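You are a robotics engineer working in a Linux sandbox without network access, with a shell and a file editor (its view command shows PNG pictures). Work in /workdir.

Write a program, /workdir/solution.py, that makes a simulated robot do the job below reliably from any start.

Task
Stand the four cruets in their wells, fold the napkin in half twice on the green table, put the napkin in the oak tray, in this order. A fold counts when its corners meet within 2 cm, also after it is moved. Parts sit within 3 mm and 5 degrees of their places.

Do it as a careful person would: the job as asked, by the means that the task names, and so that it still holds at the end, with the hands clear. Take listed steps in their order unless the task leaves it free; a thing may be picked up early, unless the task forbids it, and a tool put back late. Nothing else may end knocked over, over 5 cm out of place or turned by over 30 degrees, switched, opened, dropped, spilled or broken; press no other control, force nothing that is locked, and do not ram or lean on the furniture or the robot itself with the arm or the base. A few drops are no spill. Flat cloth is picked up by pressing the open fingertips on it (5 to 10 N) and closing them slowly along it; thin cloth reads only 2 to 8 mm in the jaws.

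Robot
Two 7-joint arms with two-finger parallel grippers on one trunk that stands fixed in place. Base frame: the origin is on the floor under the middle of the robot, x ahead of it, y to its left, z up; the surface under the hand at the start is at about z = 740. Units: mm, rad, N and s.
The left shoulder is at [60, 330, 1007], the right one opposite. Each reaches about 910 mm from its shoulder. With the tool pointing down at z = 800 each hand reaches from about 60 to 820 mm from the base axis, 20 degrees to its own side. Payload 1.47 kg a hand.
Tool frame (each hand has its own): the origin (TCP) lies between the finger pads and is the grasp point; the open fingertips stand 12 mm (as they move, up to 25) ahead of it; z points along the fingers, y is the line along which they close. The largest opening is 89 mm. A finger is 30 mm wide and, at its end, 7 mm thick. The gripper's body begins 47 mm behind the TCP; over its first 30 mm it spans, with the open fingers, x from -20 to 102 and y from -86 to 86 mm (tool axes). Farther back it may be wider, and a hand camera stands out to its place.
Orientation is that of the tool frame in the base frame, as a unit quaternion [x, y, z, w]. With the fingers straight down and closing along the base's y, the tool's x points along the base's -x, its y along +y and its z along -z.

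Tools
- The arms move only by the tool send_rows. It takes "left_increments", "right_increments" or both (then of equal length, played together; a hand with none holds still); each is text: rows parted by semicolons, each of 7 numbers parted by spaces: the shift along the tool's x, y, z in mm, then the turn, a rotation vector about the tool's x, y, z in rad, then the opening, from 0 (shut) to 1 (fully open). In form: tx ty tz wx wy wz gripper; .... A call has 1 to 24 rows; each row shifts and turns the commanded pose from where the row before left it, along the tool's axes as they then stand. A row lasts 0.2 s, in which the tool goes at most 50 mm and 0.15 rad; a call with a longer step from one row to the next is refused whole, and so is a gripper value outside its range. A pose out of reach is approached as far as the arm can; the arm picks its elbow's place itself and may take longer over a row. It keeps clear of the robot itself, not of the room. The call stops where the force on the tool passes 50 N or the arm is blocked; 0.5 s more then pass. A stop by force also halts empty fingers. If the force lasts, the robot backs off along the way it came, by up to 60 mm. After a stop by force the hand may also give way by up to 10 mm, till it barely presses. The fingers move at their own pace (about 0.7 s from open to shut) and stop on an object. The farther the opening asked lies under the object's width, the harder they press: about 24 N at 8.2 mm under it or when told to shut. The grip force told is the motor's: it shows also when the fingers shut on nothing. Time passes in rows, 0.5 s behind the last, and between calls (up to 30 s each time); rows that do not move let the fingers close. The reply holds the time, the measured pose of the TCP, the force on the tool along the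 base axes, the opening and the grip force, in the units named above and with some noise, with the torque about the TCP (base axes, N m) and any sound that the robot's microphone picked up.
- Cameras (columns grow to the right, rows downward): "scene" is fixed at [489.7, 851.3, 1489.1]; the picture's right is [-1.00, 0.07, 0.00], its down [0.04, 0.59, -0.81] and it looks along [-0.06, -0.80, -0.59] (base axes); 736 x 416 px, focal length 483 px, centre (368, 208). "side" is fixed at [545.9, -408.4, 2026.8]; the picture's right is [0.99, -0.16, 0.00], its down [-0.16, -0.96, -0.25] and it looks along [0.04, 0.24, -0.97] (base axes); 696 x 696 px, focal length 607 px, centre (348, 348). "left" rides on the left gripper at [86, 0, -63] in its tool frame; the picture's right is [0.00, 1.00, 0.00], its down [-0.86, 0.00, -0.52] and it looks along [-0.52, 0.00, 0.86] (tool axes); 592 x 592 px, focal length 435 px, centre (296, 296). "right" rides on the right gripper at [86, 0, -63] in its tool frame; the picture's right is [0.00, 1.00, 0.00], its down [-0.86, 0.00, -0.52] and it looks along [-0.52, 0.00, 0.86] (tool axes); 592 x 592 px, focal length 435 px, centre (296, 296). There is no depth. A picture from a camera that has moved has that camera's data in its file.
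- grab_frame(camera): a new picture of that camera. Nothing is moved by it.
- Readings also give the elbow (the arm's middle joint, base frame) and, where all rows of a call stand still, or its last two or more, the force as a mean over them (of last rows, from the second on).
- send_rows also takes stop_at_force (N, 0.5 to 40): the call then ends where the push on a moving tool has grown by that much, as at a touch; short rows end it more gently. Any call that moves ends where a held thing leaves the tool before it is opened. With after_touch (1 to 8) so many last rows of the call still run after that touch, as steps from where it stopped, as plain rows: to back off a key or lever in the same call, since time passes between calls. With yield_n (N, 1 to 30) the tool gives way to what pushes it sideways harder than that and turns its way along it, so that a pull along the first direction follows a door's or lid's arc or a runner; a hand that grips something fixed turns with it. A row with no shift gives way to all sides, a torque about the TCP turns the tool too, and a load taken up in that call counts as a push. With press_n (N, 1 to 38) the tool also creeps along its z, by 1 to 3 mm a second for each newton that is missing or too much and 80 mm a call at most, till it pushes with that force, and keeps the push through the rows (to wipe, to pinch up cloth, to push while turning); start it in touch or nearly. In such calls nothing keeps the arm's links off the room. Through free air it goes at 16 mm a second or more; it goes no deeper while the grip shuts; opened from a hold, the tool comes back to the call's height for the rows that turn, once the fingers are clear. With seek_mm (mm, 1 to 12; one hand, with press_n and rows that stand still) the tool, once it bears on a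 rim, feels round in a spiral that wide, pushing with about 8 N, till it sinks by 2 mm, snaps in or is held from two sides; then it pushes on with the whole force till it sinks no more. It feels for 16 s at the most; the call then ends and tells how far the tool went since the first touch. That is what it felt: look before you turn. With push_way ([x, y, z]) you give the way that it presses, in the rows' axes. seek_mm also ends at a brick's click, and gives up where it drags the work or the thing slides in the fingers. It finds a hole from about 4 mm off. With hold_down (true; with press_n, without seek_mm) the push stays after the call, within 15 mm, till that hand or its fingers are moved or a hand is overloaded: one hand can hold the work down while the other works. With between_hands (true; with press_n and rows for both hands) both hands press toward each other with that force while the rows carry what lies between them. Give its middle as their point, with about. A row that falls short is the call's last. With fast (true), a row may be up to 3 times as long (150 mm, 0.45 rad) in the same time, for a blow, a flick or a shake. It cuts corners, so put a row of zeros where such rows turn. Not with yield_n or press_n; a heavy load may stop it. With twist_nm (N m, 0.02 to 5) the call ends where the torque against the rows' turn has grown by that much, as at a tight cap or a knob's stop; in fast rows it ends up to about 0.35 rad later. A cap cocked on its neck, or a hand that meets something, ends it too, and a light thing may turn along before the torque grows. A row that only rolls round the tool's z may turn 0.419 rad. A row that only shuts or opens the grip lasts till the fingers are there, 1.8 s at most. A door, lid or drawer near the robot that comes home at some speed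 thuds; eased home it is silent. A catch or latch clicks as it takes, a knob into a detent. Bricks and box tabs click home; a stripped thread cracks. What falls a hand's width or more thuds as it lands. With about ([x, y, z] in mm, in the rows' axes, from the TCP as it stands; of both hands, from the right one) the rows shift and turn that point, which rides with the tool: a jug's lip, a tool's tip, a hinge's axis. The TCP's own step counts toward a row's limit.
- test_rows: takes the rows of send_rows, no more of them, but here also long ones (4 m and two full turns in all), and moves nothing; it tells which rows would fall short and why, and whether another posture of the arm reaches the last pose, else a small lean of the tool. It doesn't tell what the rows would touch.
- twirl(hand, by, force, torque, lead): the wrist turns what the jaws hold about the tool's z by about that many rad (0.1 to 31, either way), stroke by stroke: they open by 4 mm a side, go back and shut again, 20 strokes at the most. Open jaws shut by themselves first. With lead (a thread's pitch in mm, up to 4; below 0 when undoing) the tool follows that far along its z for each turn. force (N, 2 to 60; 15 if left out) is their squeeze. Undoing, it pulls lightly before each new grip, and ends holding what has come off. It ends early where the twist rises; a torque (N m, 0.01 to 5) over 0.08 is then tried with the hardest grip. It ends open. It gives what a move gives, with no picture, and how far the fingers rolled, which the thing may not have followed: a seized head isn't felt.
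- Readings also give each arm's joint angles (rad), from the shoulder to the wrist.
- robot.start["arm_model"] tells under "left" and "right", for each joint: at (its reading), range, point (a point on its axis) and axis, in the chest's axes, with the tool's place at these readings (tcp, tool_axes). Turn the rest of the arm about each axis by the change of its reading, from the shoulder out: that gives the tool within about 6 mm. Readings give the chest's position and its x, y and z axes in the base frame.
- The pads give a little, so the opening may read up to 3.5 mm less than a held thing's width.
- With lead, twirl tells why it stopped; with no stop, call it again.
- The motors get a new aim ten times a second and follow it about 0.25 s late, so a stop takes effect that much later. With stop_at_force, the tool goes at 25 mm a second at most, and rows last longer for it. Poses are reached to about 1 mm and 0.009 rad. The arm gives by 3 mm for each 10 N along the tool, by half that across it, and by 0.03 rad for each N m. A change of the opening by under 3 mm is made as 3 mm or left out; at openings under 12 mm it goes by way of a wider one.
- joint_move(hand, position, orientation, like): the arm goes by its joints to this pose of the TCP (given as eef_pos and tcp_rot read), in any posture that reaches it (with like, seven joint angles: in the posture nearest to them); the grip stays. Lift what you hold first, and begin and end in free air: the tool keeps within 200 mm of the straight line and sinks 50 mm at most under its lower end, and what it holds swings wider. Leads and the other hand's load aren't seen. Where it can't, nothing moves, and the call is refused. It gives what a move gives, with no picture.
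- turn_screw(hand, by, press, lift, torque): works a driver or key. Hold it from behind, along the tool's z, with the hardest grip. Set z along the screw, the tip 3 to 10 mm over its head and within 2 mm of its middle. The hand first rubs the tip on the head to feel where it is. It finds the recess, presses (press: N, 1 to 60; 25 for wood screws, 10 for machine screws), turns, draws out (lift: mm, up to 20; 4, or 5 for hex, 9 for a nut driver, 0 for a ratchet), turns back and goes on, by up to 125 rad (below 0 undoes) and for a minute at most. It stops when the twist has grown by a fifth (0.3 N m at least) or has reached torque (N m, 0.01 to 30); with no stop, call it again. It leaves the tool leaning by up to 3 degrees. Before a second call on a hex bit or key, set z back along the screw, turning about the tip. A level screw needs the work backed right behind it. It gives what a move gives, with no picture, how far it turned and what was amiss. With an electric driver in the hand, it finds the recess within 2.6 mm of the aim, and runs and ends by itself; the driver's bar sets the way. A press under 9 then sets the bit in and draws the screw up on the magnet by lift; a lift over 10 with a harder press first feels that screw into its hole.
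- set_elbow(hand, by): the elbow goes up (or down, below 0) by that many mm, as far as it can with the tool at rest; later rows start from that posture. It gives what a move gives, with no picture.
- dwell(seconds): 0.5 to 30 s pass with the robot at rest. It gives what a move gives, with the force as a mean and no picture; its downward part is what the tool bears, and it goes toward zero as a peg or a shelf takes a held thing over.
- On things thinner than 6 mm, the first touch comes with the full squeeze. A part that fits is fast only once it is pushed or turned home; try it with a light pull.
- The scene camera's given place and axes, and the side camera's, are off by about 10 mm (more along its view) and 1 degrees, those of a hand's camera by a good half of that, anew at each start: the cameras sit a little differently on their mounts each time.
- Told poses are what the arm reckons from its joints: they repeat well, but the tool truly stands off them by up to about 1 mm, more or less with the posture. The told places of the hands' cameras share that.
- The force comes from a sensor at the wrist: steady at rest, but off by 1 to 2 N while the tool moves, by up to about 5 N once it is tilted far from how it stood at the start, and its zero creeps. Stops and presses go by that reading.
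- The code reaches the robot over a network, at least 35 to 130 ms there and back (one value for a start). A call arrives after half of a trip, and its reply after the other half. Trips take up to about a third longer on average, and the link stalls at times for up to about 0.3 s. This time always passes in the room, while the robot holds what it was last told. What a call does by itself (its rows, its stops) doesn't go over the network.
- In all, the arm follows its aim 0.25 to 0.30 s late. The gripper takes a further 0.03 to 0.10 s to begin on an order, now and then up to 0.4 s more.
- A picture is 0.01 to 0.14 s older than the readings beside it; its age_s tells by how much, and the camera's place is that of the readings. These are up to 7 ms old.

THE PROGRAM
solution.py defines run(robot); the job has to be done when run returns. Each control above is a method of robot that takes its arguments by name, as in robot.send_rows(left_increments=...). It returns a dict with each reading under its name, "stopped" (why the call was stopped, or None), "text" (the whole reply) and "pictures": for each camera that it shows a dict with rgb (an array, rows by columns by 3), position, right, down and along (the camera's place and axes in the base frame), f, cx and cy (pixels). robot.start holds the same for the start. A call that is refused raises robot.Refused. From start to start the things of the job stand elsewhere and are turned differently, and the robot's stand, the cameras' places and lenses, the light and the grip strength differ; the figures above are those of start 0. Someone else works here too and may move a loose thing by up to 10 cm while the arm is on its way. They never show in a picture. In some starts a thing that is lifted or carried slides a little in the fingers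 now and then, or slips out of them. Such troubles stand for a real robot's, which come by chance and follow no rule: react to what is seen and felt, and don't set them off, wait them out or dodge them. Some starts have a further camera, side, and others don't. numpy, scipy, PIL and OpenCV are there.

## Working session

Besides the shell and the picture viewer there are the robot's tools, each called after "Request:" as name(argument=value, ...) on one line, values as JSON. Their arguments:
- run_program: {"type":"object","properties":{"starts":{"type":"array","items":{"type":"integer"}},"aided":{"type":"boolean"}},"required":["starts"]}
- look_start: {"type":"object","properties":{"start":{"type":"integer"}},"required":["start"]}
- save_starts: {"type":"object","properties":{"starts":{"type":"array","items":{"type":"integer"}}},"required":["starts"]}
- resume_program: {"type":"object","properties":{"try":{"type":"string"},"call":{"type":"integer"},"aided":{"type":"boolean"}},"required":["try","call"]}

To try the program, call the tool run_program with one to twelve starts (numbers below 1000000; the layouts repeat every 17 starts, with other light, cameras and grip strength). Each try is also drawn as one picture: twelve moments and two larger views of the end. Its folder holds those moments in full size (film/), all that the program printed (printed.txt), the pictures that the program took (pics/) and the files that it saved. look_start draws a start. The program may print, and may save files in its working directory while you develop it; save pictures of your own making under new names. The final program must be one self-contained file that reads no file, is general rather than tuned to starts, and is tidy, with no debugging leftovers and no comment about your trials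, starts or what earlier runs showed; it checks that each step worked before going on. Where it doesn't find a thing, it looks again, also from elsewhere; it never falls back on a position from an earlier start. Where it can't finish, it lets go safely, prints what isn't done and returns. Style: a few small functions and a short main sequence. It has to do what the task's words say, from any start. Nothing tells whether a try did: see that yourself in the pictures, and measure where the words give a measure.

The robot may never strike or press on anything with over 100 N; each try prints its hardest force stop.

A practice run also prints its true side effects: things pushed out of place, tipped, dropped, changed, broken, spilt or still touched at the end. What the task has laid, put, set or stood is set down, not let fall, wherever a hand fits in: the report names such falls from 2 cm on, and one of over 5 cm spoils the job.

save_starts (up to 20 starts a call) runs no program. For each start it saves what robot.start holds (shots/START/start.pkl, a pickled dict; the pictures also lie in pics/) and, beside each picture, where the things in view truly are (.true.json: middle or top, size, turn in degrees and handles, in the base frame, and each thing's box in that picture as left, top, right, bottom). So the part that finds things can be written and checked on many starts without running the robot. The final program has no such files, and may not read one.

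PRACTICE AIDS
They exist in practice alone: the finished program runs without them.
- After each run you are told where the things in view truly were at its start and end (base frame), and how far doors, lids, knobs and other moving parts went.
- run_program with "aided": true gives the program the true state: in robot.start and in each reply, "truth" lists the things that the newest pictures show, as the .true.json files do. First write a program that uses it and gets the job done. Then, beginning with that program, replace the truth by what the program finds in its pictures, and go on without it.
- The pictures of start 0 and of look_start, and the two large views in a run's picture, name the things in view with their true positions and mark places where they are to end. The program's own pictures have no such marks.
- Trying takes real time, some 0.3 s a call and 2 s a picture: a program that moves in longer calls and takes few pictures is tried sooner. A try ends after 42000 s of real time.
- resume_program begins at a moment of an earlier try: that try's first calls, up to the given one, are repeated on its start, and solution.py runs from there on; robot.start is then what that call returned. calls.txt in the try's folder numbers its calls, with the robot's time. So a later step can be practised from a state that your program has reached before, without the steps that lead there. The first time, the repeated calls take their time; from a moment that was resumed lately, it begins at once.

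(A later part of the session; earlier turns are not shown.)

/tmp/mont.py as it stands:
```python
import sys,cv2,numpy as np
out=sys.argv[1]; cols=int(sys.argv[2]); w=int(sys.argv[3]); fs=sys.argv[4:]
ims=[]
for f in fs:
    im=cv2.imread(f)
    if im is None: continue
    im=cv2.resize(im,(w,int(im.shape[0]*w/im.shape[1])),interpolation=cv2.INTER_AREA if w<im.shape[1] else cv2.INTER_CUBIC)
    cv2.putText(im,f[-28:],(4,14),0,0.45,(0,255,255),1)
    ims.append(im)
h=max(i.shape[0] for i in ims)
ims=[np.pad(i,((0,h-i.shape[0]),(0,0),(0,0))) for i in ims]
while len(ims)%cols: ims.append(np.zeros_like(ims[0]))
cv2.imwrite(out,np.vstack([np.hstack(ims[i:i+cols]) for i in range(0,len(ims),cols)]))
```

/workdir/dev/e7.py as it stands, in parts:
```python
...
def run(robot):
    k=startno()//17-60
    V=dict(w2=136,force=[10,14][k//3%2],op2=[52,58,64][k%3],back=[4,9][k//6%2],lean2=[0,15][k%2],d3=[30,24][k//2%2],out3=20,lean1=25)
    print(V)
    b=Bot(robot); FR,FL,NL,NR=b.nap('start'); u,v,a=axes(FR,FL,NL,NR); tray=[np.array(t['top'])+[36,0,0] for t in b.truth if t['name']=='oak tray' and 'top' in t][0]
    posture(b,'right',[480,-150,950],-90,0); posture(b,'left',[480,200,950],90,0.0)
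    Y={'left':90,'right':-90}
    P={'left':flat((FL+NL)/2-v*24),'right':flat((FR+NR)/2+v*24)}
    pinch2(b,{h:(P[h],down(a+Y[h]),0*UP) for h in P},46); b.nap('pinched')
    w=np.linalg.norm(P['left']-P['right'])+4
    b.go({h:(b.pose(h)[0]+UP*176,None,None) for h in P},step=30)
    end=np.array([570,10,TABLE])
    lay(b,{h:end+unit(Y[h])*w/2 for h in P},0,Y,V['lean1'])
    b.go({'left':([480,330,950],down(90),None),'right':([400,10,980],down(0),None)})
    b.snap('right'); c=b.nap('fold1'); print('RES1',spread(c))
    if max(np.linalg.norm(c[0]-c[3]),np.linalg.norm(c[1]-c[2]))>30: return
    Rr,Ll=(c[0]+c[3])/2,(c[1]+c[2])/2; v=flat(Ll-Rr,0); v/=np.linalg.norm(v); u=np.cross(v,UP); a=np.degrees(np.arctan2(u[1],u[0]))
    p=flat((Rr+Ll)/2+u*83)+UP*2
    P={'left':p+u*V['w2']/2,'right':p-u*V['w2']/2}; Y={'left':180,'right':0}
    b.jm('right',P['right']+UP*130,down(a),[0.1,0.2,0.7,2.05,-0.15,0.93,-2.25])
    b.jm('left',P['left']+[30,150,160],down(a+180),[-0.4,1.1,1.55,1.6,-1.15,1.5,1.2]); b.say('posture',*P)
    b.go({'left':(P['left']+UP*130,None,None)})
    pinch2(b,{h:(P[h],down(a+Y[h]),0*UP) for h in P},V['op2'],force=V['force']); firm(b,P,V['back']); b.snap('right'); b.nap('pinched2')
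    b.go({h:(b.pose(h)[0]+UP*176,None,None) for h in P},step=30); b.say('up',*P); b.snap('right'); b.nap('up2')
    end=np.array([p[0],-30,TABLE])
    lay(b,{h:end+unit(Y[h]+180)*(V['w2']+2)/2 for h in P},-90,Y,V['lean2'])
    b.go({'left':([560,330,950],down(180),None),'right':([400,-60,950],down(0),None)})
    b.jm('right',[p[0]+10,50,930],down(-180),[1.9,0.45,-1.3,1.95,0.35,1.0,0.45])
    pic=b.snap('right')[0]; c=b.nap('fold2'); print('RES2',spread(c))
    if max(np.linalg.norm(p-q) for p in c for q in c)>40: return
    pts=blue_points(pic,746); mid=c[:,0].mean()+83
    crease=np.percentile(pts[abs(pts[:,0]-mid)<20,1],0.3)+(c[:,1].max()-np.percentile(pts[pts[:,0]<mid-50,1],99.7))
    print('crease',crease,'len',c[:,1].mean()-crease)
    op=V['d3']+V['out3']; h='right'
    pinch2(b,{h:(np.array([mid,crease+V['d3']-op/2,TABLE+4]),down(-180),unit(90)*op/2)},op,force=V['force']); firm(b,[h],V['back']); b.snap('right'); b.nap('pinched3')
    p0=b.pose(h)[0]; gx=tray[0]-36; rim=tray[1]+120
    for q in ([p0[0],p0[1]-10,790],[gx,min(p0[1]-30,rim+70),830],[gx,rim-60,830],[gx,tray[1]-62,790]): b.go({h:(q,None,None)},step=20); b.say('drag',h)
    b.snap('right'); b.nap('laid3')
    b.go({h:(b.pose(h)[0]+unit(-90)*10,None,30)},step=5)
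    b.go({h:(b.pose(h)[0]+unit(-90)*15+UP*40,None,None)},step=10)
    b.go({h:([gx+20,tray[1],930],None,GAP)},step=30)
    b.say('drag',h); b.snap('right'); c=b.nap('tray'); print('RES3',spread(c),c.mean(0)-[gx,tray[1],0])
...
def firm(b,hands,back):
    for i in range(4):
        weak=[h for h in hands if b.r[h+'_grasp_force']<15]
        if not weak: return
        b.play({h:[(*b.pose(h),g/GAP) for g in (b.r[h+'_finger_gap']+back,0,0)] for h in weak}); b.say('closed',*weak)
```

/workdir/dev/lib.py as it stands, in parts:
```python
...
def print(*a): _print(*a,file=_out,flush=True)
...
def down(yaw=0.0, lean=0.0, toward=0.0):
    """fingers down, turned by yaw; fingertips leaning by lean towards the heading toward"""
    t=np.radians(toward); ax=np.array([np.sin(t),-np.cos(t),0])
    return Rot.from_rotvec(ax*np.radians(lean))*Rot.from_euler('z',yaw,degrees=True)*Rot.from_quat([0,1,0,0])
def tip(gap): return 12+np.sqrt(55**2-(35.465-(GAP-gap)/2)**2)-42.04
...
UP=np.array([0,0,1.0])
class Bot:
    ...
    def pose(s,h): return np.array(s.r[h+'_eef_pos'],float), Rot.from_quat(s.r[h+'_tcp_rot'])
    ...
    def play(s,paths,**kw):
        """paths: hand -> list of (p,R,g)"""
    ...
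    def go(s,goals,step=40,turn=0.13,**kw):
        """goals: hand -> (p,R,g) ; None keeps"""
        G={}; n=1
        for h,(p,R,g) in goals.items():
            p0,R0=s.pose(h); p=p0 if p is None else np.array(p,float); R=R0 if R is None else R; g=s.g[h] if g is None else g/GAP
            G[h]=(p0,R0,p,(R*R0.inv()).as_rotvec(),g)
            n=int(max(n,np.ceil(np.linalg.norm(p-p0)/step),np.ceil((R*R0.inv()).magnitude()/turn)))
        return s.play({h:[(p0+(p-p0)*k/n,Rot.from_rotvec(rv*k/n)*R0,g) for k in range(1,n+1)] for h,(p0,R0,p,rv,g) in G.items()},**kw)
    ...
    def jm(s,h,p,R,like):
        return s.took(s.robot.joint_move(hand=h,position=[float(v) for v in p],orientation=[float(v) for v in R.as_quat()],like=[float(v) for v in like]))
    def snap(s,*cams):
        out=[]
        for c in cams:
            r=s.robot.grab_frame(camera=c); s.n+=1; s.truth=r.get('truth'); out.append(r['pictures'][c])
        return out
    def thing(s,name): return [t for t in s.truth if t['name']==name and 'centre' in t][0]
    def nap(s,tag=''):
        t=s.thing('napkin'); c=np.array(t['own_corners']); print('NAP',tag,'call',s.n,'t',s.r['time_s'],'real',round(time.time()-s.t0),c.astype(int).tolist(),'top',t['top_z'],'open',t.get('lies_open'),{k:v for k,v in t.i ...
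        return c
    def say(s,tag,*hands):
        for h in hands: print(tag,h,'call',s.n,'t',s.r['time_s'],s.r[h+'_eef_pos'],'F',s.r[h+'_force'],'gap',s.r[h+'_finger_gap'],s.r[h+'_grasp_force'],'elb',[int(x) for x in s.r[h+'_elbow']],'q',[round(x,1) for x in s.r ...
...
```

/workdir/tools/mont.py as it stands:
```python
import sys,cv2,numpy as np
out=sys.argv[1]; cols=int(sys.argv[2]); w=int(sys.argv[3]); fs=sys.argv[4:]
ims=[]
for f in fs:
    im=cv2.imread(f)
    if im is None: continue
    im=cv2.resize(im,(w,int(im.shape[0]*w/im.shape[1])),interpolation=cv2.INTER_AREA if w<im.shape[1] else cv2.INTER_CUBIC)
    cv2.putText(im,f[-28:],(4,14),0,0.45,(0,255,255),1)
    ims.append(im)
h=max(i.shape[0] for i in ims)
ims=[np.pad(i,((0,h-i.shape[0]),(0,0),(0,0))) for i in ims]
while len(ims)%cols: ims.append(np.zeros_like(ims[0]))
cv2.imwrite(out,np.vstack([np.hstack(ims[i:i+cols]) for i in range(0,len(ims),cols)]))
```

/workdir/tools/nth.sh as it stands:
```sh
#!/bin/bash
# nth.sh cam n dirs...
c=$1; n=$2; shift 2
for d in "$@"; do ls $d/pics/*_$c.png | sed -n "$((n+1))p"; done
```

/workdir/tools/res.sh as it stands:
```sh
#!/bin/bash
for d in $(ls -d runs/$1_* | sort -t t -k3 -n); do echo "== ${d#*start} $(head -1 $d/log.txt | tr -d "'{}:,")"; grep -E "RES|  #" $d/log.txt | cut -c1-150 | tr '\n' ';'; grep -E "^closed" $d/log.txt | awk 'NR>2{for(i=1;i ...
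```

```bash
cd /workdir; sed -i 's/\[1.9,0.45,-1.3,1.95,0.35,1.0,0.45\]/[1.5,0.73,-1.12,1.54,0.67,1.3,0.3]/' dev/e7.py; cat dev/lib.py dev/e7.py > solution.py; python -m py_compile solution.py
```

```text
(no output)
```

Request:
run_program(starts=[1028,1046,1068,1073,1096,1114,1136,1141,1164,1182,1204,1209], aided=true)

```text
start 1028: the program ran to its end; ended at 72 s after 32 calls; force stops 0; side effects: none; picture: runs/010_start1028/film.png
truly, at the start (base frame, mm): salt shaker middle [315.0, 330.0, 771.0], turned -113.0 degrees; pepper shaker middle [484.0, 406.0, 773.0], turned 5.0 degrees; vinegar cruet middle [437.0, 273.0, 785.0], turned 61.0 degrees; oil cruet middle [549.0, 380.0, 785.0], turned -164.0 degrees; napkin middle [428.0, 4.0, 741.0], its own corners [[613.0, -146.0, 741.0], [577.0, 188.0, 741.0], [243.0, 152.0, 741.0], [275.0, -177.0, 741.0]], 100% lying open; green table top [595.0, -33.0, 740.0], turned 90.0 degrees; oak tray top [374.0, -330.0, 748.0], turned 90.0 degrees; oak tray middle [410.0, -330.0, 752.0], turned -90.0 degrees
truly, at the end (base frame, mm): salt shaker middle [315.0, 330.0, 771.0], turned -113.0 degrees; pepper shaker middle [484.0, 406.0, 773.0], turned 5.0 degrees; vinegar cruet middle [437.0, 273.0, 785.0], turned 61.0 degrees; oil cruet middle [549.0, 380.0, 785.0], turned -164.0 degrees; napkin middle [514.0, 46.0, 747.0], its own corners [[510.0, 138.0, 741.0], [505.0, 168.0, 741.0], [416.0, 120.0, 741.0], [421.0, 107.0, 741.0]], 29% lying open; green table top [595.0, -33.0, 740.0], turned 90.0 degrees; oak tray middle [410.0, -330.0, 752.0], turned -90.0 degrees; tray leaflet middle [802.0, -276.0, 873.0], turned -79.0 degrees

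start 1046: the program ran to its end; ended at 99 s after 46 calls; force stops 0; side effects: none; picture: runs/010_start1046/film.png
truly, at the start (base frame, mm): salt shaker middle [593.0, 268.0, 771.0], turned 112.0 degrees; pepper shaker middle [343.0, 316.0, 773.0], turned -168.0 degrees; vinegar cruet middle [490.0, 387.0, 785.0], turned 1.0 degrees; oil cruet middle [766.0, 340.0, 785.0], turned -51.0 degrees; napkin middle [447.0, 63.0, 741.0], its own corners [[642.0, -74.0, 741.0], [583.0, 257.0, 741.0], [253.0, 198.0, 741.0], [307.0, -129.0, 741.0]], 100% lying open; green table top [645.0, -33.0, 740.0], turned 90.0 degrees; oak tray top [424.0, -330.0, 748.0], turned 90.0 degrees; oak tray middle [460.0, -330.0, 752.0], turned -90.0 degrees
truly, at the end (base frame, mm): salt shaker middle [593.0, 268.0, 771.0], turned 112.0 degrees; pepper shaker middle [343.0, 316.0, 773.0], turned -168.0 degrees; vinegar cruet middle [490.0, 387.0, 785.0], turned 1.0 degrees; oil cruet middle [766.0, 340.0, 785.0], turned -51.0 degrees; napkin middle [422.0, -332.0, 751.0], its own corners [[362.0, -238.0, 749.0], [350.0, -236.0, 750.0], [344.0, -249.0, 751.0], [362.0, -249.0, 749.0]], 27% lying open; green table top [645.0, -33.0, 740.0], turned 90.0 degrees; oak tray top [424.0, -330.0, 748.0], turned 90.0 degrees; oak tray middle [460.0, -330.0, 752.0], turned -90.0 degrees; tray leaflet middle [850.0, -193.0, 873.0], turned -98.0 degrees

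start 1068: the program ran to its end; ended at 77 s after 32 calls; force stops 0; side effects: none; picture: runs/010_start1068/film.png
truly, at the start (base frame, mm): salt shaker middle [550.0, 281.0, 771.0], turned -129.0 degrees; pepper shaker middle [653.0, 342.0, 773.0], turned 91.0 degrees; vinegar cruet middle [408.0, 330.0, 785.0], turned 124.0 degrees; oil cruet middle [737.0, 279.0, 785.0], turned -90.0 degrees; napkin middle [521.0, 6.0, 741.0], its own corners [[701.0, -150.0, 741.0], [675.0, 186.0, 741.0], [341.0, 160.0, 741.0], [363.0, -170.0, 741.0]], 100% lying open; green table top [695.0, -33.0, 740.0], turned 90.0 degrees; oak tray top [474.0, -330.0, 748.0], turned 90.0 degrees; oak tray middle [510.0, -330.0, 752.0], turned -90.0 degrees
truly, at the end (base frame, mm): salt shaker middle [550.0, 281.0, 771.0], turned -129.0 degrees; pepper shaker middle [653.0, 342.0, 773.0], turned 91.0 degrees; vinegar cruet middle [408.0, 330.0, 785.0], turned 124.0 degrees; oil cruet middle [737.0, 279.0, 785.0], turned -90.0 degrees; napkin middle [504.0, 26.0, 743.0], its own corners [[458.0, 131.0, 741.0], [419.0, 104.0, 741.0], [416.0, 103.0, 741.0], [440.0, 111.0, 741.0]], 28% lying open; green table top [695.0, -33.0, 740.0], turned 90.0 degrees; oak tray middle [510.0, -330.0, 752.0], turned -90.0 degrees

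start 1073: the program crashed; ended at 32 s after 15 calls; force stops 0; side effects: none; picture: runs/010_start1073/film.png
truly, at the start (base frame, mm): salt shaker middle [296.0, 328.0, 771.0], turned -48.0 degrees; pepper shaker middle [296.0, 390.0, 773.0], turned -177.0 degrees; vinegar cruet middle [480.0, 376.0, 785.0], turned 64.0 degrees; oil cruet middle [706.0, 302.0, 785.0], turned 84.0 degrees; napkin middle [445.0, 82.0, 741.0], its own corners [[636.0, -60.0, 741.0], [586.0, 273.0, 741.0], [254.0, 222.0, 741.0], [300.0, -105.0, 741.0]], 100% lying open; green table top [595.0, 17.0, 740.0], turned 90.0 degrees; oak tray top [374.0, -280.0, 748.0], turned 90.0 degrees; oak tray middle [410.0, -280.0, 752.0], turned -90.0 degrees; tray leaflet middle [816.0, -183.0, 873.0], turned -99.0 degrees
truly, at the end (base frame, mm): salt shaker middle [296.0, 328.0, 771.0], turned -48.0 degrees; pepper shaker middle [296.0, 390.0, 773.0], turned -177.0 degrees; vinegar cruet middle [480.0, 376.0, 785.0], turned 64.0 degrees; oil cruet middle [706.0, 302.0, 785.0], turned 84.0 degrees; napkin middle [502.0, 7.0, 741.0], its own corners [[423.0, -159.0, 741.0], [424.0, 175.0, 741.0], [423.0, 177.0, 742.0], [421.0, -159.0, 741.0]], 51% lying open; green table top [595.0, 17.0, 740.0], turned 90.0 degrees; oak tray top [374.0, -280.0, 748.0], turned 90.0 degrees; oak tray middle [410.0, -280.0, 752.0], turned -90.0 degrees; tray leaflet middle [816.0, -183.0, 873.0], turned -99.0 degrees
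Traceback (most recent call last):
  File "solution.py", line 147, in run
    b.jm('left',P['left']+[30,150,160],down(a+180),[-0.4,1.1,1.55,1.6,-1.15,1.5,1.2]); b.say('posture',*P)
    ~~~~^^^^^^^^^^^^^^^^^^^^^^^^^^^^^^^^^^^^^^^^^^^^^^^^^^^^^^^^^^^^^^^^^^^^^^^^^^^^^
  File "solution.py", line 51, in jm
    return s.took(s.robot.joint_move(hand=h,position=[float(v) for v in p],orientation=[float(v) for v in R.as_quat()],like=[float(v) for v in like]))
                  ~~~~~~~~~~~~~~~~~~^^^^^^^^^^^^^^^^^^^^^^^^^^^^^^^^^^^^^^^^^^^^^^^^^^^^^^^^^^^^^^^^^^^^^^^^^^^^^^^^^^^^^^^^^^^^^^^^^^^^^^^^^^^^^^^^^
Refused: it found no way there; nothing moved

start 1096: the program ran to its end; ended at 97 s after 47 calls; force stops 0; side effects: none; picture: runs/010_start1096/film.png
truly, at the start (base frame, mm): salt shaker middle [315.0, 330.0, 771.0], turned -113.0 degrees; pepper shaker middle [484.0, 406.0, 773.0], turned 5.0 degrees; vinegar cruet middle [437.0, 273.0, 785.0], turned 61.0 degrees; oil cruet middle [549.0, 379.0, 785.0], turned -164.0 degrees; napkin middle [428.0, 4.0, 741.0], its own corners [[613.0, -146.0, 741.0], [577.0, 188.0, 741.0], [243.0, 152.0, 741.0], [275.0, -177.0, 741.0]], 100% lying open; green table top [595.0, -33.0, 740.0], turned 90.0 degrees; oak tray top [374.0, -330.0, 748.0], turned 90.0 degrees; oak tray middle [410.0, -330.0, 752.0], turned -90.0 degrees; tray leaflet middle [802.0, -276.0, 873.0], turned -79.0 degrees
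truly, at the end (base frame, mm): salt shaker middle [315.0, 330.0, 771.0], turned -113.0 degrees; pepper shaker middle [484.0, 406.0, 773.0], turned 5.0 degrees; vinegar cruet middle [437.0, 273.0, 785.0], turned 61.0 degrees; oil cruet middle [549.0, 379.0, 785.0], turned -164.0 degrees; napkin middle [373.0, -324.0, 751.0], its own corners [[296.0, -242.0, 749.0], [295.0, -241.0, 750.0], [292.0, -242.0, 751.0], [296.0, -244.0, 749.0]], 26% lying open; green table top [595.0, -33.0, 740.0], turned 90.0 degrees; oak tray top [374.0, -330.0, 748.0], turned 90.0 degrees; oak tray middle [410.0, -330.0, 752.0], turned -90.0 degrees; tray leaflet middle [802.0, -276.0, 873.0], turned -79.0 degrees

start 1114: the program ran to its end; ended at 86 s after 32 calls; force stops 0; side effects: none; picture: runs/010_start1114/film.png
truly, at the start (base frame, mm): salt shaker middle [593.0, 268.0, 771.0], turned 111.0 degrees; pepper shaker middle [343.0, 316.0, 773.0], turned -168.0 degrees; vinegar cruet middle [490.0, 387.0, 785.0], turned 0.0 degrees; oil cruet middle [766.0, 340.0, 785.0], turned -51.0 degrees; napkin middle [447.0, 63.0, 741.0], its own corners [[642.0, -75.0, 741.0], [583.0, 256.0, 741.0], [254.0, 198.0, 741.0], [307.0, -129.0, 741.0]], 100% lying open; green table top [645.0, -33.0, 740.0], turned 90.0 degrees; oak tray top [424.0, -330.0, 748.0], turned 90.0 degrees; oak tray middle [460.0, -330.0, 752.0], turned -90.0 degrees; tray leaflet middle [850.0, -193.0, 873.0], turned -98.0 degrees
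truly, at the end (base frame, mm): salt shaker middle [593.0, 268.0, 771.0], turned 111.0 degrees; pepper shaker middle [343.0, 316.0, 773.0], turned -168.0 degrees; vinegar cruet middle [490.0, 387.0, 785.0], turned 0.0 degrees; oil cruet middle [766.0, 340.0, 785.0], turned -51.0 degrees; napkin middle [501.0, 25.0, 743.0], its own corners [[454.0, 133.0, 741.0], [417.0, 103.0, 741.0], [415.0, 104.0, 742.0], [419.0, 93.0, 741.0]], 27% lying open; green table top [645.0, -33.0, 740.0], turned 90.0 degrees; oak tray top [424.0, -330.0, 748.0], turned 90.0 degrees; oak tray middle [460.0, -330.0, 752.0], turned -90.0 degrees; tray leaflet middle [850.0, -193.0, 873.0], turned -98.0 degrees

start 1136: the program ran to its end; ended at 70 s after 31 calls; force stops 0; side effects: none; picture: runs/010_start1136/film.png
truly, at the start (base frame, mm): salt shaker middle [550.0, 281.0, 771.0], turned -129.0 degrees; pepper shaker middle [653.0, 342.0, 773.0], turned 91.0 degrees; vinegar cruet middle [408.0, 330.0, 785.0], turned 124.0 degrees; oil cruet middle [737.0, 279.0, 785.0], turned -90.0 degrees; napkin middle [521.0, 6.0, 741.0], its own corners [[701.0, -150.0, 741.0], [675.0, 186.0, 741.0], [341.0, 160.0, 741.0], [363.0, -170.0, 741.0]], 100% lying open; green table top [695.0, -33.0, 740.0], turned 90.0 degrees; oak tray top [474.0, -330.0, 748.0], turned 90.0 degrees; oak tray middle [510.0, -330.0, 752.0], turned -90.0 degrees
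truly, at the end (base frame, mm): salt shaker middle [550.0, 281.0, 771.0], turned -129.0 degrees; pepper shaker middle [653.0, 342.0, 773.0], turned 91.0 degrees; vinegar cruet middle [408.0, 330.0, 785.0], turned 124.0 degrees; oil cruet middle [737.0, 279.0, 785.0], turned -90.0 degrees; napkin middle [511.0, 46.0, 747.0], its own corners [[463.0, 123.0, 741.0], [500.0, 160.0, 742.0], [418.0, 121.0, 742.0], [426.0, 115.0, 741.0]], 29% lying open; green table top [695.0, -33.0, 740.0], turned 90.0 degrees; oak tray top [474.0, -330.0, 748.0], turned 90.0 degrees; oak tray middle [510.0, -330.0, 752.0], turned -90.0 degrees

start 1141: the program ran to its end; ended at 66 s after 30 calls; force stops 0; side effects: none; picture: runs/010_start1141/film.png
truly, at the start (base frame, mm): salt shaker middle [296.0, 328.0, 771.0], turned -48.0 degrees; pepper shaker middle [296.0, 390.0, 773.0], turned -177.0 degrees; vinegar cruet middle [480.0, 376.0, 785.0], turned 64.0 degrees; oil cruet middle [706.0, 302.0, 785.0], turned 84.0 degrees; napkin middle [445.0, 82.0, 741.0], its own corners [[636.0, -60.0, 741.0], [586.0, 273.0, 741.0], [254.0, 222.0, 741.0], [300.0, -105.0, 741.0]], 100% lying open; green table top [595.0, 17.0, 740.0], turned 90.0 degrees; oak tray top [374.0, -280.0, 748.0], turned 90.0 degrees; oak tray middle [410.0, -280.0, 752.0], turned -90.0 degrees; tray leaflet middle [816.0, -183.0, 873.0], turned -99.0 degrees
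truly, at the end (base frame, mm): salt shaker middle [296.0, 328.0, 771.0], turned -48.0 degrees; pepper shaker middle [296.0, 390.0, 773.0], turned -177.0 degrees; vinegar cruet middle [480.0, 376.0, 785.0], turned 64.0 degrees; oil cruet middle [706.0, 302.0, 785.0], turned 84.0 degrees; napkin middle [516.0, 47.0, 747.0], its own corners [[498.0, 135.0, 741.0], [518.0, 155.0, 757.0], [422.0, 122.0, 741.0], [417.0, 108.0, 741.0]], 28% lying open; green table top [595.0, 17.0, 740.0], turned 90.0 degrees; oak tray top [374.0, -280.0, 748.0], turned 90.0 degrees; oak tray middle [410.0, -280.0, 752.0], turned -90.0 degrees; tray leaflet middle [816.0, -183.0, 873.0], turned -99.0 degrees

start 1164: the program ran to its end; ended at 71 s after 32 calls; force stops 0; side effects: none; picture: runs/010_start1164/film.png
truly, at the start (base frame, mm): salt shaker middle [315.0, 330.0, 771.0], turned -113.0 degrees; pepper shaker middle [484.0, 406.0, 773.0], turned 5.0 degrees; vinegar cruet middle [437.0, 273.0, 785.0], turned 61.0 degrees; oil cruet middle [549.0, 379.0, 785.0], turned -164.0 degrees; napkin middle [428.0, 4.0, 741.0], its own corners [[613.0, -146.0, 741.0], [577.0, 188.0, 741.0], [243.0, 152.0, 741.0], [275.0, -177.0, 741.0]], 100% lying open; green table top [595.0, -33.0, 740.0], turned 90.0 degrees; oak tray top [374.0, -330.0, 748.0], turned 90.0 degrees; oak tray middle [410.0, -330.0, 752.0], turned -90.0 degrees; tray leaflet middle [802.0, -276.0, 873.0], turned -79.0 degrees
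truly, at the end (base frame, mm): salt shaker middle [315.0, 330.0, 771.0], turned -113.0 degrees; pepper shaker middle [484.0, 406.0, 773.0], turned 5.0 degrees; vinegar cruet middle [437.0, 273.0, 785.0], turned 61.0 degrees; oil cruet middle [549.0, 379.0, 785.0], turned -164.0 degrees; napkin middle [496.0, 19.0, 744.0], its own corners [[443.0, 128.0, 741.0], [411.0, 99.0, 741.0], [397.0, 82.0, 741.0], [416.0, 74.0, 741.0]], 29% lying open; green table top [595.0, -33.0, 740.0], turned 90.0 degrees; oak tray top [374.0, -330.0, 748.0], turned 90.0 degrees; oak tray middle [410.0, -330.0, 752.0], turned -90.0 degrees; tray leaflet middle [802.0, -276.0, 873.0], turned -79.0 degrees

start 1182: the program ran to its end; ended at 103 s after 47 calls; force stops 0; side effects: none; picture: runs/010_start1182/film.png
truly, at the start (base frame, mm): salt shaker middle [593.0, 268.0, 771.0], turned 112.0 degrees; pepper shaker middle [343.0, 316.0, 773.0], turned -168.0 degrees; vinegar cruet middle [490.0, 387.0, 785.0], turned 1.0 degrees; oil cruet middle [766.0, 340.0, 785.0], turned -51.0 degrees; napkin middle [447.0, 63.0, 741.0], its own corners [[642.0, -74.0, 741.0], [583.0, 257.0, 741.0], [253.0, 198.0, 741.0], [307.0, -129.0, 741.0]], 100% lying open; green table top [645.0, -33.0, 740.0], turned 90.0 degrees; oak tray top [424.0, -330.0, 748.0], turned 90.0 degrees; oak tray middle [460.0, -330.0, 752.0], turned -90.0 degrees
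truly, at the end (base frame, mm): salt shaker middle [593.0, 268.0, 771.0], turned 112.0 degrees; pepper shaker middle [343.0, 316.0, 773.0], turned -168.0 degrees; vinegar cruet middle [490.0, 387.0, 785.0], turned 1.0 degrees; oil cruet middle [766.0, 340.0, 785.0], turned -51.0 degrees; napkin middle [422.0, -325.0, 750.0], its own corners [[345.0, -242.0, 749.0], [343.0, -242.0, 750.0], [342.0, -242.0, 751.0], [344.0, -245.0, 749.0]], 26% lying open; green table top [645.0, -33.0, 740.0], turned 90.0 degrees; oak tray top [424.0, -330.0, 748.0], turned 90.0 degrees; oak tray middle [460.0, -330.0, 752.0], turned -90.0 degrees; tray leaflet middle [850.0, -193.0, 873.0], turned -98.0 degrees

start 1204: the program ran to its end; ended at 89 s after 45 calls; force stops 0; side effects: none; picture: runs/010_start1204/film.png
truly, at the start (base frame, mm): salt shaker middle [550.0, 281.0, 771.0], turned -129.0 degrees; pepper shaker middle [653.0, 342.0, 773.0], turned 91.0 degrees; vinegar cruet middle [408.0, 330.0, 785.0], turned 123.0 degrees; oil cruet middle [737.0, 279.0, 785.0], turned -90.0 degrees; napkin middle [521.0, 6.0, 741.0], its own corners [[701.0, -150.0, 741.0], [675.0, 186.0, 741.0], [341.0, 160.0, 741.0], [363.0, -171.0, 741.0]], 100% lying open; green table top [695.0, -33.0, 740.0], turned 90.0 degrees; oak tray top [474.0, -330.0, 748.0], turned 90.0 degrees; oak tray middle [510.0, -330.0, 752.0], turned -90.0 degrees
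truly, at the end (base frame, mm): salt shaker middle [550.0, 281.0, 771.0], turned -129.0 degrees; pepper shaker middle [653.0, 342.0, 773.0], turned 91.0 degrees; vinegar cruet middle [408.0, 330.0, 785.0], turned 123.0 degrees; oil cruet middle [737.0, 279.0, 785.0], turned -90.0 degrees; napkin middle [482.0, -321.0, 752.0], its own corners [[408.0, -228.0, 749.0], [410.0, -229.0, 750.0], [381.0, -271.0, 749.0], [399.0, -251.0, 749.0]], 28% lying open; green table top [695.0, -33.0, 740.0], turned 90.0 degrees; oak tray top [474.0, -330.0, 748.0], turned 90.0 degrees; oak tray middle [510.0, -330.0, 752.0], turned -90.0 degrees; tray leaflet middle [840.0, -302.0, 873.0], turned -93.0 degrees

start 1209: the program ran to its end; ended at 69 s after 31 calls; force stops 0; side effects: none; picture: runs/010_start1209/film.png
truly, at the start (base frame, mm): salt shaker middle [296.0, 328.0, 771.0], turned -48.0 degrees; pepper shaker middle [296.0, 390.0, 773.0], turned -177.0 degrees; vinegar cruet middle [480.0, 376.0, 785.0], turned 64.0 degrees; oil cruet middle [706.0, 302.0, 785.0], turned 84.0 degrees; napkin middle [445.0, 82.0, 741.0], its own corners [[636.0, -60.0, 741.0], [586.0, 273.0, 741.0], [254.0, 222.0, 741.0], [300.0, -105.0, 741.0]], 100% lying open; green table top [595.0, 17.0, 740.0], turned 90.0 degrees; oak tray top [374.0, -280.0, 748.0], turned 90.0 degrees; oak tray middle [410.0, -280.0, 752.0], turned -90.0 degrees; tray leaflet middle [816.0, -183.0, 873.0], turned -99.0 degrees
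truly, at the end (base frame, mm): salt shaker middle [296.0, 328.0, 771.0], turned -48.0 degrees; pepper shaker middle [296.0, 390.0, 773.0], turned -177.0 degrees; vinegar cruet middle [480.0, 376.0, 785.0], turned 64.0 degrees; oil cruet middle [706.0, 302.0, 785.0], turned 84.0 degrees; napkin middle [497.0, 22.0, 745.0], its own corners [[430.0, 118.0, 741.0], [415.0, 103.0, 741.0], [411.0, 101.0, 742.0], [412.0, 75.0, 741.0]], 26% lying open; green table top [595.0, 17.0, 740.0], turned 90.0 degrees; oak tray top [374.0, -280.0, 748.0], turned 90.0 degrees; oak tray middle [410.0, -280.0, 752.0], turned -90.0 degrees; tray leaflet middle [816.0, -183.0, 873.0], turned -99.0 degrees
```

```bash
cd /workdir; tools/res.sh 010
```

```text
== 1028 w2 136 force 10 op2 52 back 4 lean2 0 d3 30 out3 20 lean1 25
RES1 pairs R 2 L 2 all 339;RES2 pairs R 94 L 101 all 104; l 4.3/3.9 r 4.8/4.2 l 2.9/27.4 r 1.9/27.6
== 1046 w2 136 force 10 op2 58 back 4 lean2 15 d3 30 out3 20 lean1 25
RES1 pairs R 1 L 3 all 339;RES2 pairs R 10 L 5 all 27;RES3 pairs R 11 L 14 all 21 [-69.5  87.  749.8]; l 2.9/25.4 r 6.1/4.3 r 4.1/27.9 r 7.2/11.1 r 3.5/28.2
== 1068 w2 136 force 10 op2 64 back 4 lean2 0 d3 24 out3 20 lean1 25
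RES1 pairs R 2 L 2 all 339;RES2 pairs R 27 L 3 all 50; l 6.8/5.3 r 5.9/5.4 l 4.3/28.0 r 3.2/28.0
== 1073 w2 136 force 14 op2 52 back 4 lean2 15 d3 24 out3 20 lean1 25
RES1 pairs R 2 L 2 all 336;
== 1096 w2 136 force 14 op2 58 back 4 lean2 0 d3 30 out3 20 lean1 25
RES1 pairs R 2 L 1 all 340;RES2 pairs R 5 L 5 all 6;RES3 pairs R 2 L 3 all 5 [-79.2  87.8 749.8]; l 7.0/4.3 r 7.0/3.6 l 3.3/19.5 r 4.8/19.8 r 6.3/11.9 r 3.7/19.7
== 1114 w2 136 force 14 op2 64 back 4 lean2 15 d3 30 out3 20 lean1 25
RES1 pairs R 2 L 3 all 339;RES2 pairs R 53 L 2 all 53; l 7.9/5.9 r 7.9/5.6 l 4.1/6.7 r 4.3/6.9 l 2.9/27.7 r 3.6/28.5
== 1136 w2 136 force 10 op2 52 back 9 lean2 0 d3 24 out3 20 lean1 25
RES1 pairs R 1 L 2 all 339;RES2 pairs R 38 L 91 all 91; l 2.7/28.2 r 2.0/27.6
== 1141 w2 136 force 10 op2 58 back 9 lean2 15 d3 24 out3 20 lean1 25
RES1 pairs R 2 L 2 all 335;RES2 pairs R 85 L 103 all 113; l 2.4/25.7 r 1.9/26.1
== 1164 w2 136 force 10 op2 64 back 9 lean2 0 d3 30 out3 20 lean1 25
RES1 pairs R 1 L 2 all 339;RES2 pairs R 60 L 22 all 65; l 5.6/4.4 r 6.8/5.0 l 2.8/28.2 r 4.0/28.0
== 1182 w2 136 force 14 op2 52 back 9 lean2 15 d3 30 out3 20 lean1 25
RES1 pairs R 1 L 2 all 339;RES2 pairs R 4 L 3 all 5;RES3 pairs R 3 L 1 all 4 [-80.5  87.2 749.8]; l 6.7/3.8 r 4.1/28.2 l 4.8/4.4 l 3.0/27.7 r 7.0/10.6 r 3.3/27.8
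== 1204 w2 136 force 14 op2 58 back 9 lean2 0 d3 24 out3 20 lean1 25
RES1 pairs R 3 L 2 all 340;RES2 pairs R 26 L 14 all 28;RES3 pairs R 25 L 51 all 51 [-74.5  85.2 749.2]; l 2.9/23.8 r 1.9/27.8 r 12.5/27.3
== 1209 w2 136 force 14 op2 64 back 9 lean2 15 d3 24 out3 20 lean1 25
RES1 pairs R 1 L 4 all 337;RES2 pairs R 47 L 5 all 47; l 5.2/4.6 r 7.1/4.7 l 2.7/27.8 r 4.0/27.7
```

```bash
cd /workdir; for s in 1046 1068 1114 1164 1209 1204 1096 1182; do echo $s; grep -E "NAP (pinched2|up2|fold2)" runs/010_start$s/log.txt | sed -E 's/call.*real [0-9]+//' | cut -c1-110; done; D="runs/010_start1046 runs/010_start1068 runs/010_start1114 runs/010_start1164 runs/010_start1204 runs/010_start1096"; python tools/mont.py v/b.png 6 260 $(for n in 2 3 4; do tools/nth.sh right $n $D; done) && echo ok
```

```text
1046
NAP pinched2  [[429, -140, 741], [438, 161, 741], [435, 161, 741], [429, -138, 742]] top 764.0 open 0.44 {}
NAP up2  [[429, 10, 759], [416, 10, 759], [413, 20, 764], [432, -2, 762]] top 930.0 open 0.06 {}
NAP fold2  [[436, 122, 741], [420, 125, 741], [415, 124, 741], [439, 112, 740]] top 760.0 open 0.27 {}
1068
NAP pinched2  [[437, -148, 741], [422, 145, 741], [421, 146, 742], [434, -143, 742]] top 765.0 open 0.42 {}
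NAP up2  [[457, 3, 744], [419, 4, 775], [419, 16, 777], [439, -5, 759]] top 929.0 open 0.06 {}
NAP fold2  [[458, 131, 741], [419, 104, 741], [416, 103, 741], [440, 111, 741]] top 765.0 open 0.28 {}
1114
NAP pinched2  [[425, -137, 741], [427, 148, 741], [425, 148, 742], [416, -123, 741]] top 772.0 open 0.42 {}
NAP up2  [[458, 7, 743], [420, 17, 773], [417, 27, 776], [425, 15, 773]] top 940.0 open 0.05 {}
NAP fold2  [[454, 133, 741], [417, 103, 741], [415, 104, 742], [419, 93, 741]] top 760.0 open 0.27 {}
1164
NAP pinched2  [[429, -145, 741], [420, 143, 741], [418, 143, 742], [422, -128, 741]] top 771.0 open 0.42 {}
NAP up2  [[446, 1, 744], [415, 8, 776], [413, 33, 781], [420, 0, 776]] top 940.0 open 0.07 {}
NAP fold2  [[443, 128, 741], [411, 99, 741], [397, 82, 741], [416, 74, 741]] top 770.0 open 0.29 {}
1209
NAP pinched2  [[419, -132, 741], [430, 149, 741], [427, 149, 741], [415, -122, 742]] top 771.0 open 0.43 {}
NAP up2  [[433, 11, 755], [419, 12, 772], [416, 13, 775], [423, 11, 773]] top 937.0 open 0.06 {}
NAP fold2  [[430, 118, 741], [415, 103, 741], [411, 101, 742], [412, 75, 741]] top 768.0 open 0.26 {}
1204
NAP pinched2  [[415, -133, 741], [430, 155, 741], [424, 149, 741], [416, -130, 742]] top 767.0 open 0.44 {}
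NAP up2  [[432, -16, 744], [429, 24, 748], [412, 32, 765], [419, -22, 764]] top 926.0 open 0.07 {}
NAP fold2  [[411, 103, 741], [412, 105, 741], [403, 95, 743], [404, 78, 741]] top 766.0 open 0.26 {}
1096
NAP pinched2  [[416, -142, 741], [428, 160, 741], [427, 161, 742], [415, -139, 741]] top 759.0 open 0.46 {}
NAP up2  [[417, 7, 755], [419, 7, 755], [415, 16, 759], [420, -2, 757]] top 925.0 open 0.07 {}
NAP fold2  [[421, 121, 741], [421, 122, 742], [417, 119, 742], [420, 116, 741]] top 764.0 open 0.27 {}
1182
NAP pinched2  [[414, -140, 741], [424, 158, 741], [422, 158, 742], [413, -137, 741]] top 759.0 open 0.47 {}
NAP up2  [[417, 8, 755], [417, 9, 756], [415, 12, 759], [418, -4, 757]] top 925.0 open 0.06 {}
NAP fold2  [[420, 122, 741], [418, 123, 742], [415, 122, 742], [418, 118, 741]] top 753.0 open 0.26 {}
ok
```

View /workdir/v/b.png

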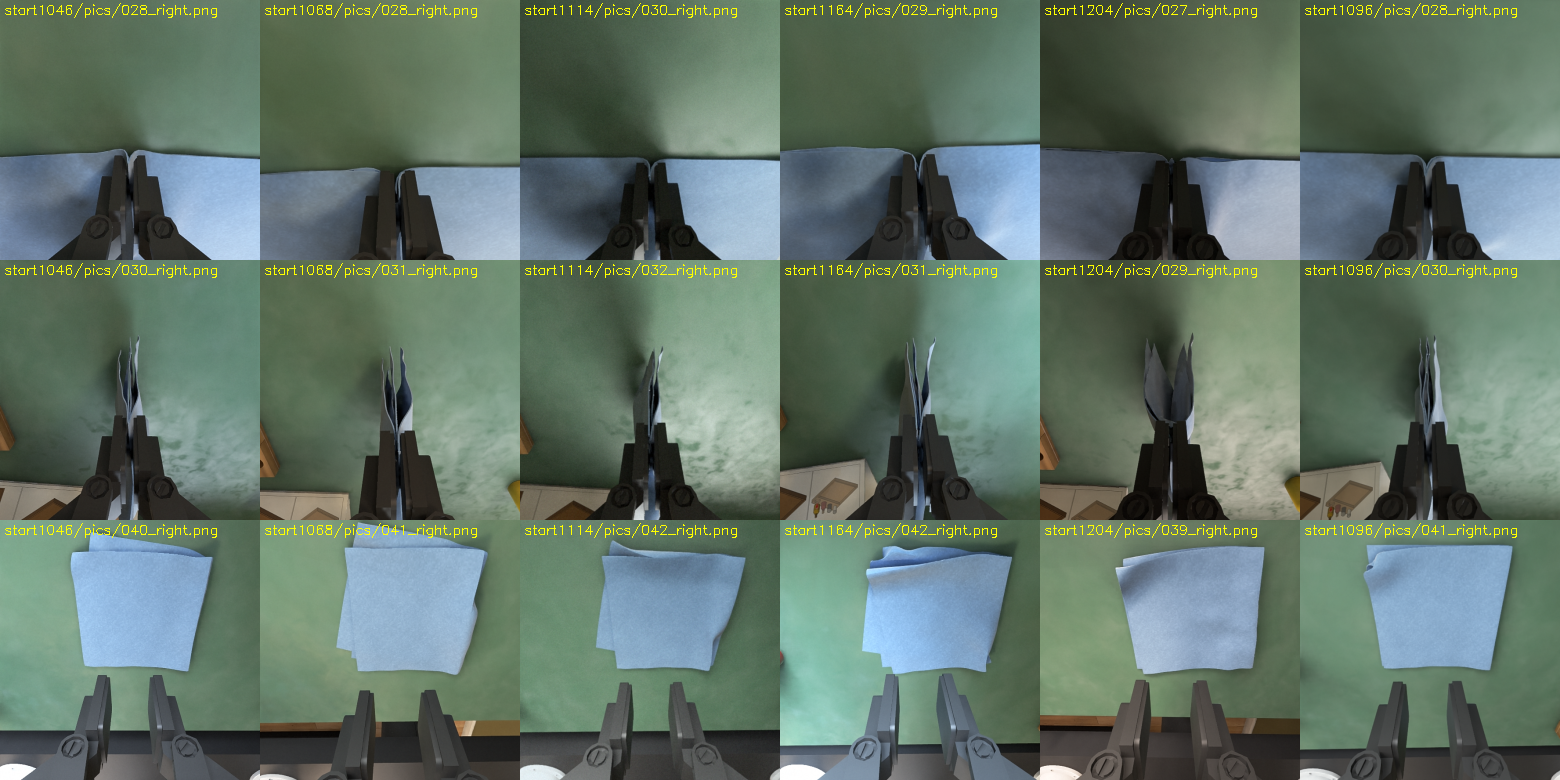

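```bash
cd /workdir; python - <<'E'
s=open('dev/e7.py').read()
a=s.index("    V=dict(w2"); b=s.index("\n",a)
s=s[:a]+"    V=dict(w2=134,steps=[1,3,9][k%3],force=[14,19][k//3%2],op2=[50,55][k//6%2],back=5,lean2=15,d3=30,out3=20,lean1=25)"+s[b:]
s=s.replace("//17-60","//17-80")
a=s.index("    b.jm('right',P['right']"); b=s.index("    b.go({h:(b.pose(h)[0]+UP*176,None,None) for h in P},step=30); b.say('up',*P); b.snap('right')")
s=s[:a]+'''    b.jm('left',P['left']+[30,200,190],down(a+180),[-0.6,1.0,1.5,1.7,-1.05,1.5,0.9])
    b.jm('right',P['right']+UP*130,down(a),[0.1,0.2,0.7,2.05,-0.15,0.93,-2.25])
    b.go({'left':(P['left']+UP*130,None,None)})
    op=V['op2']; F=V['force']
    for i in range(6):
        b.go({h:(P[h]+UP*(tip(op)+14),down(a+Y[h]),op) for h in P},step=30); b.go({h:(P[h]+UP*(tip(op)+1),down(a+Y[h]),op) for h in P})
        if i: b.snap('right'); c=b.nap('flat')
        b.play({h:[(*b.pose(h),op/GAP)]*3 for h in P},press_n=F); t0=b.r['time_s']
        b.play({h:[(*b.pose(h),g/GAP) for g in np.linspace(op,0,V['steps']+1)[1:]] for h in P},press_n=F); t1=b.r['time_s']; g1=[b.r[h+'_finger_gap'] for h in P]
        firm(b,P,5); b.snap('right'); c2=b.nap('pinched2'); d=(c2-c)
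        print('TRY dt %.0f'%(t1-t0),'gap',g1,[b.r[h+'_finger_gap'] for h in P],'dy',(d@v).round().astype(int)*[1,-1,-1,1],'dx',(d@u).round().astype(int),'top',b.thing('napkin')['top_z'],'before %.0f %.0f'%(np.linalg.norm(c[0]-c[1]),np.linalg.norm(c[2]-c[3])))
        if i>=2 and min(b.r[h+'_finger_gap'] for h in P)>2.5 or i==3: break
        b.play({h:[(*b.pose(h),g/GAP) for g in (op/3,op*2/3,op)] for h in P},press_n=min(F,12))
'''+s[b:]
s=s.replace("b.say('closed',*weak)","b.say('firm',*weak)").replace("op,force=V['force']); firm","op,force=12); firm")
open('dev/e8.py','w').write(s)
E
cat dev/lib.py dev/e8.py > solution.py; python -m py_compile solution.py; python -c "
print([ (80+k)*17+[8,9,14,2][k%4] for k in range(12)])"
cat > tools/res.sh <<'E'
#!/bin/bash
for d in $(ls -d runs/$1_* | sort -t t -k3 -n); do echo "== ${d#*start} $(head -1 $d/log.txt | tr -d "'{}:," | cut -c1-${2:-45})"; grep -E "TRY" $d/log.txt | cut -c4-150; grep -E "RES[23]|  #" $d/log.txt | cut -c1-120 | tr '\n' ';'; echo; done
E
```

```text
[1368, 1386, 1408, 1413, 1436, 1454, 1476, 1481, 1504, 1522, 1544, 1549]
```

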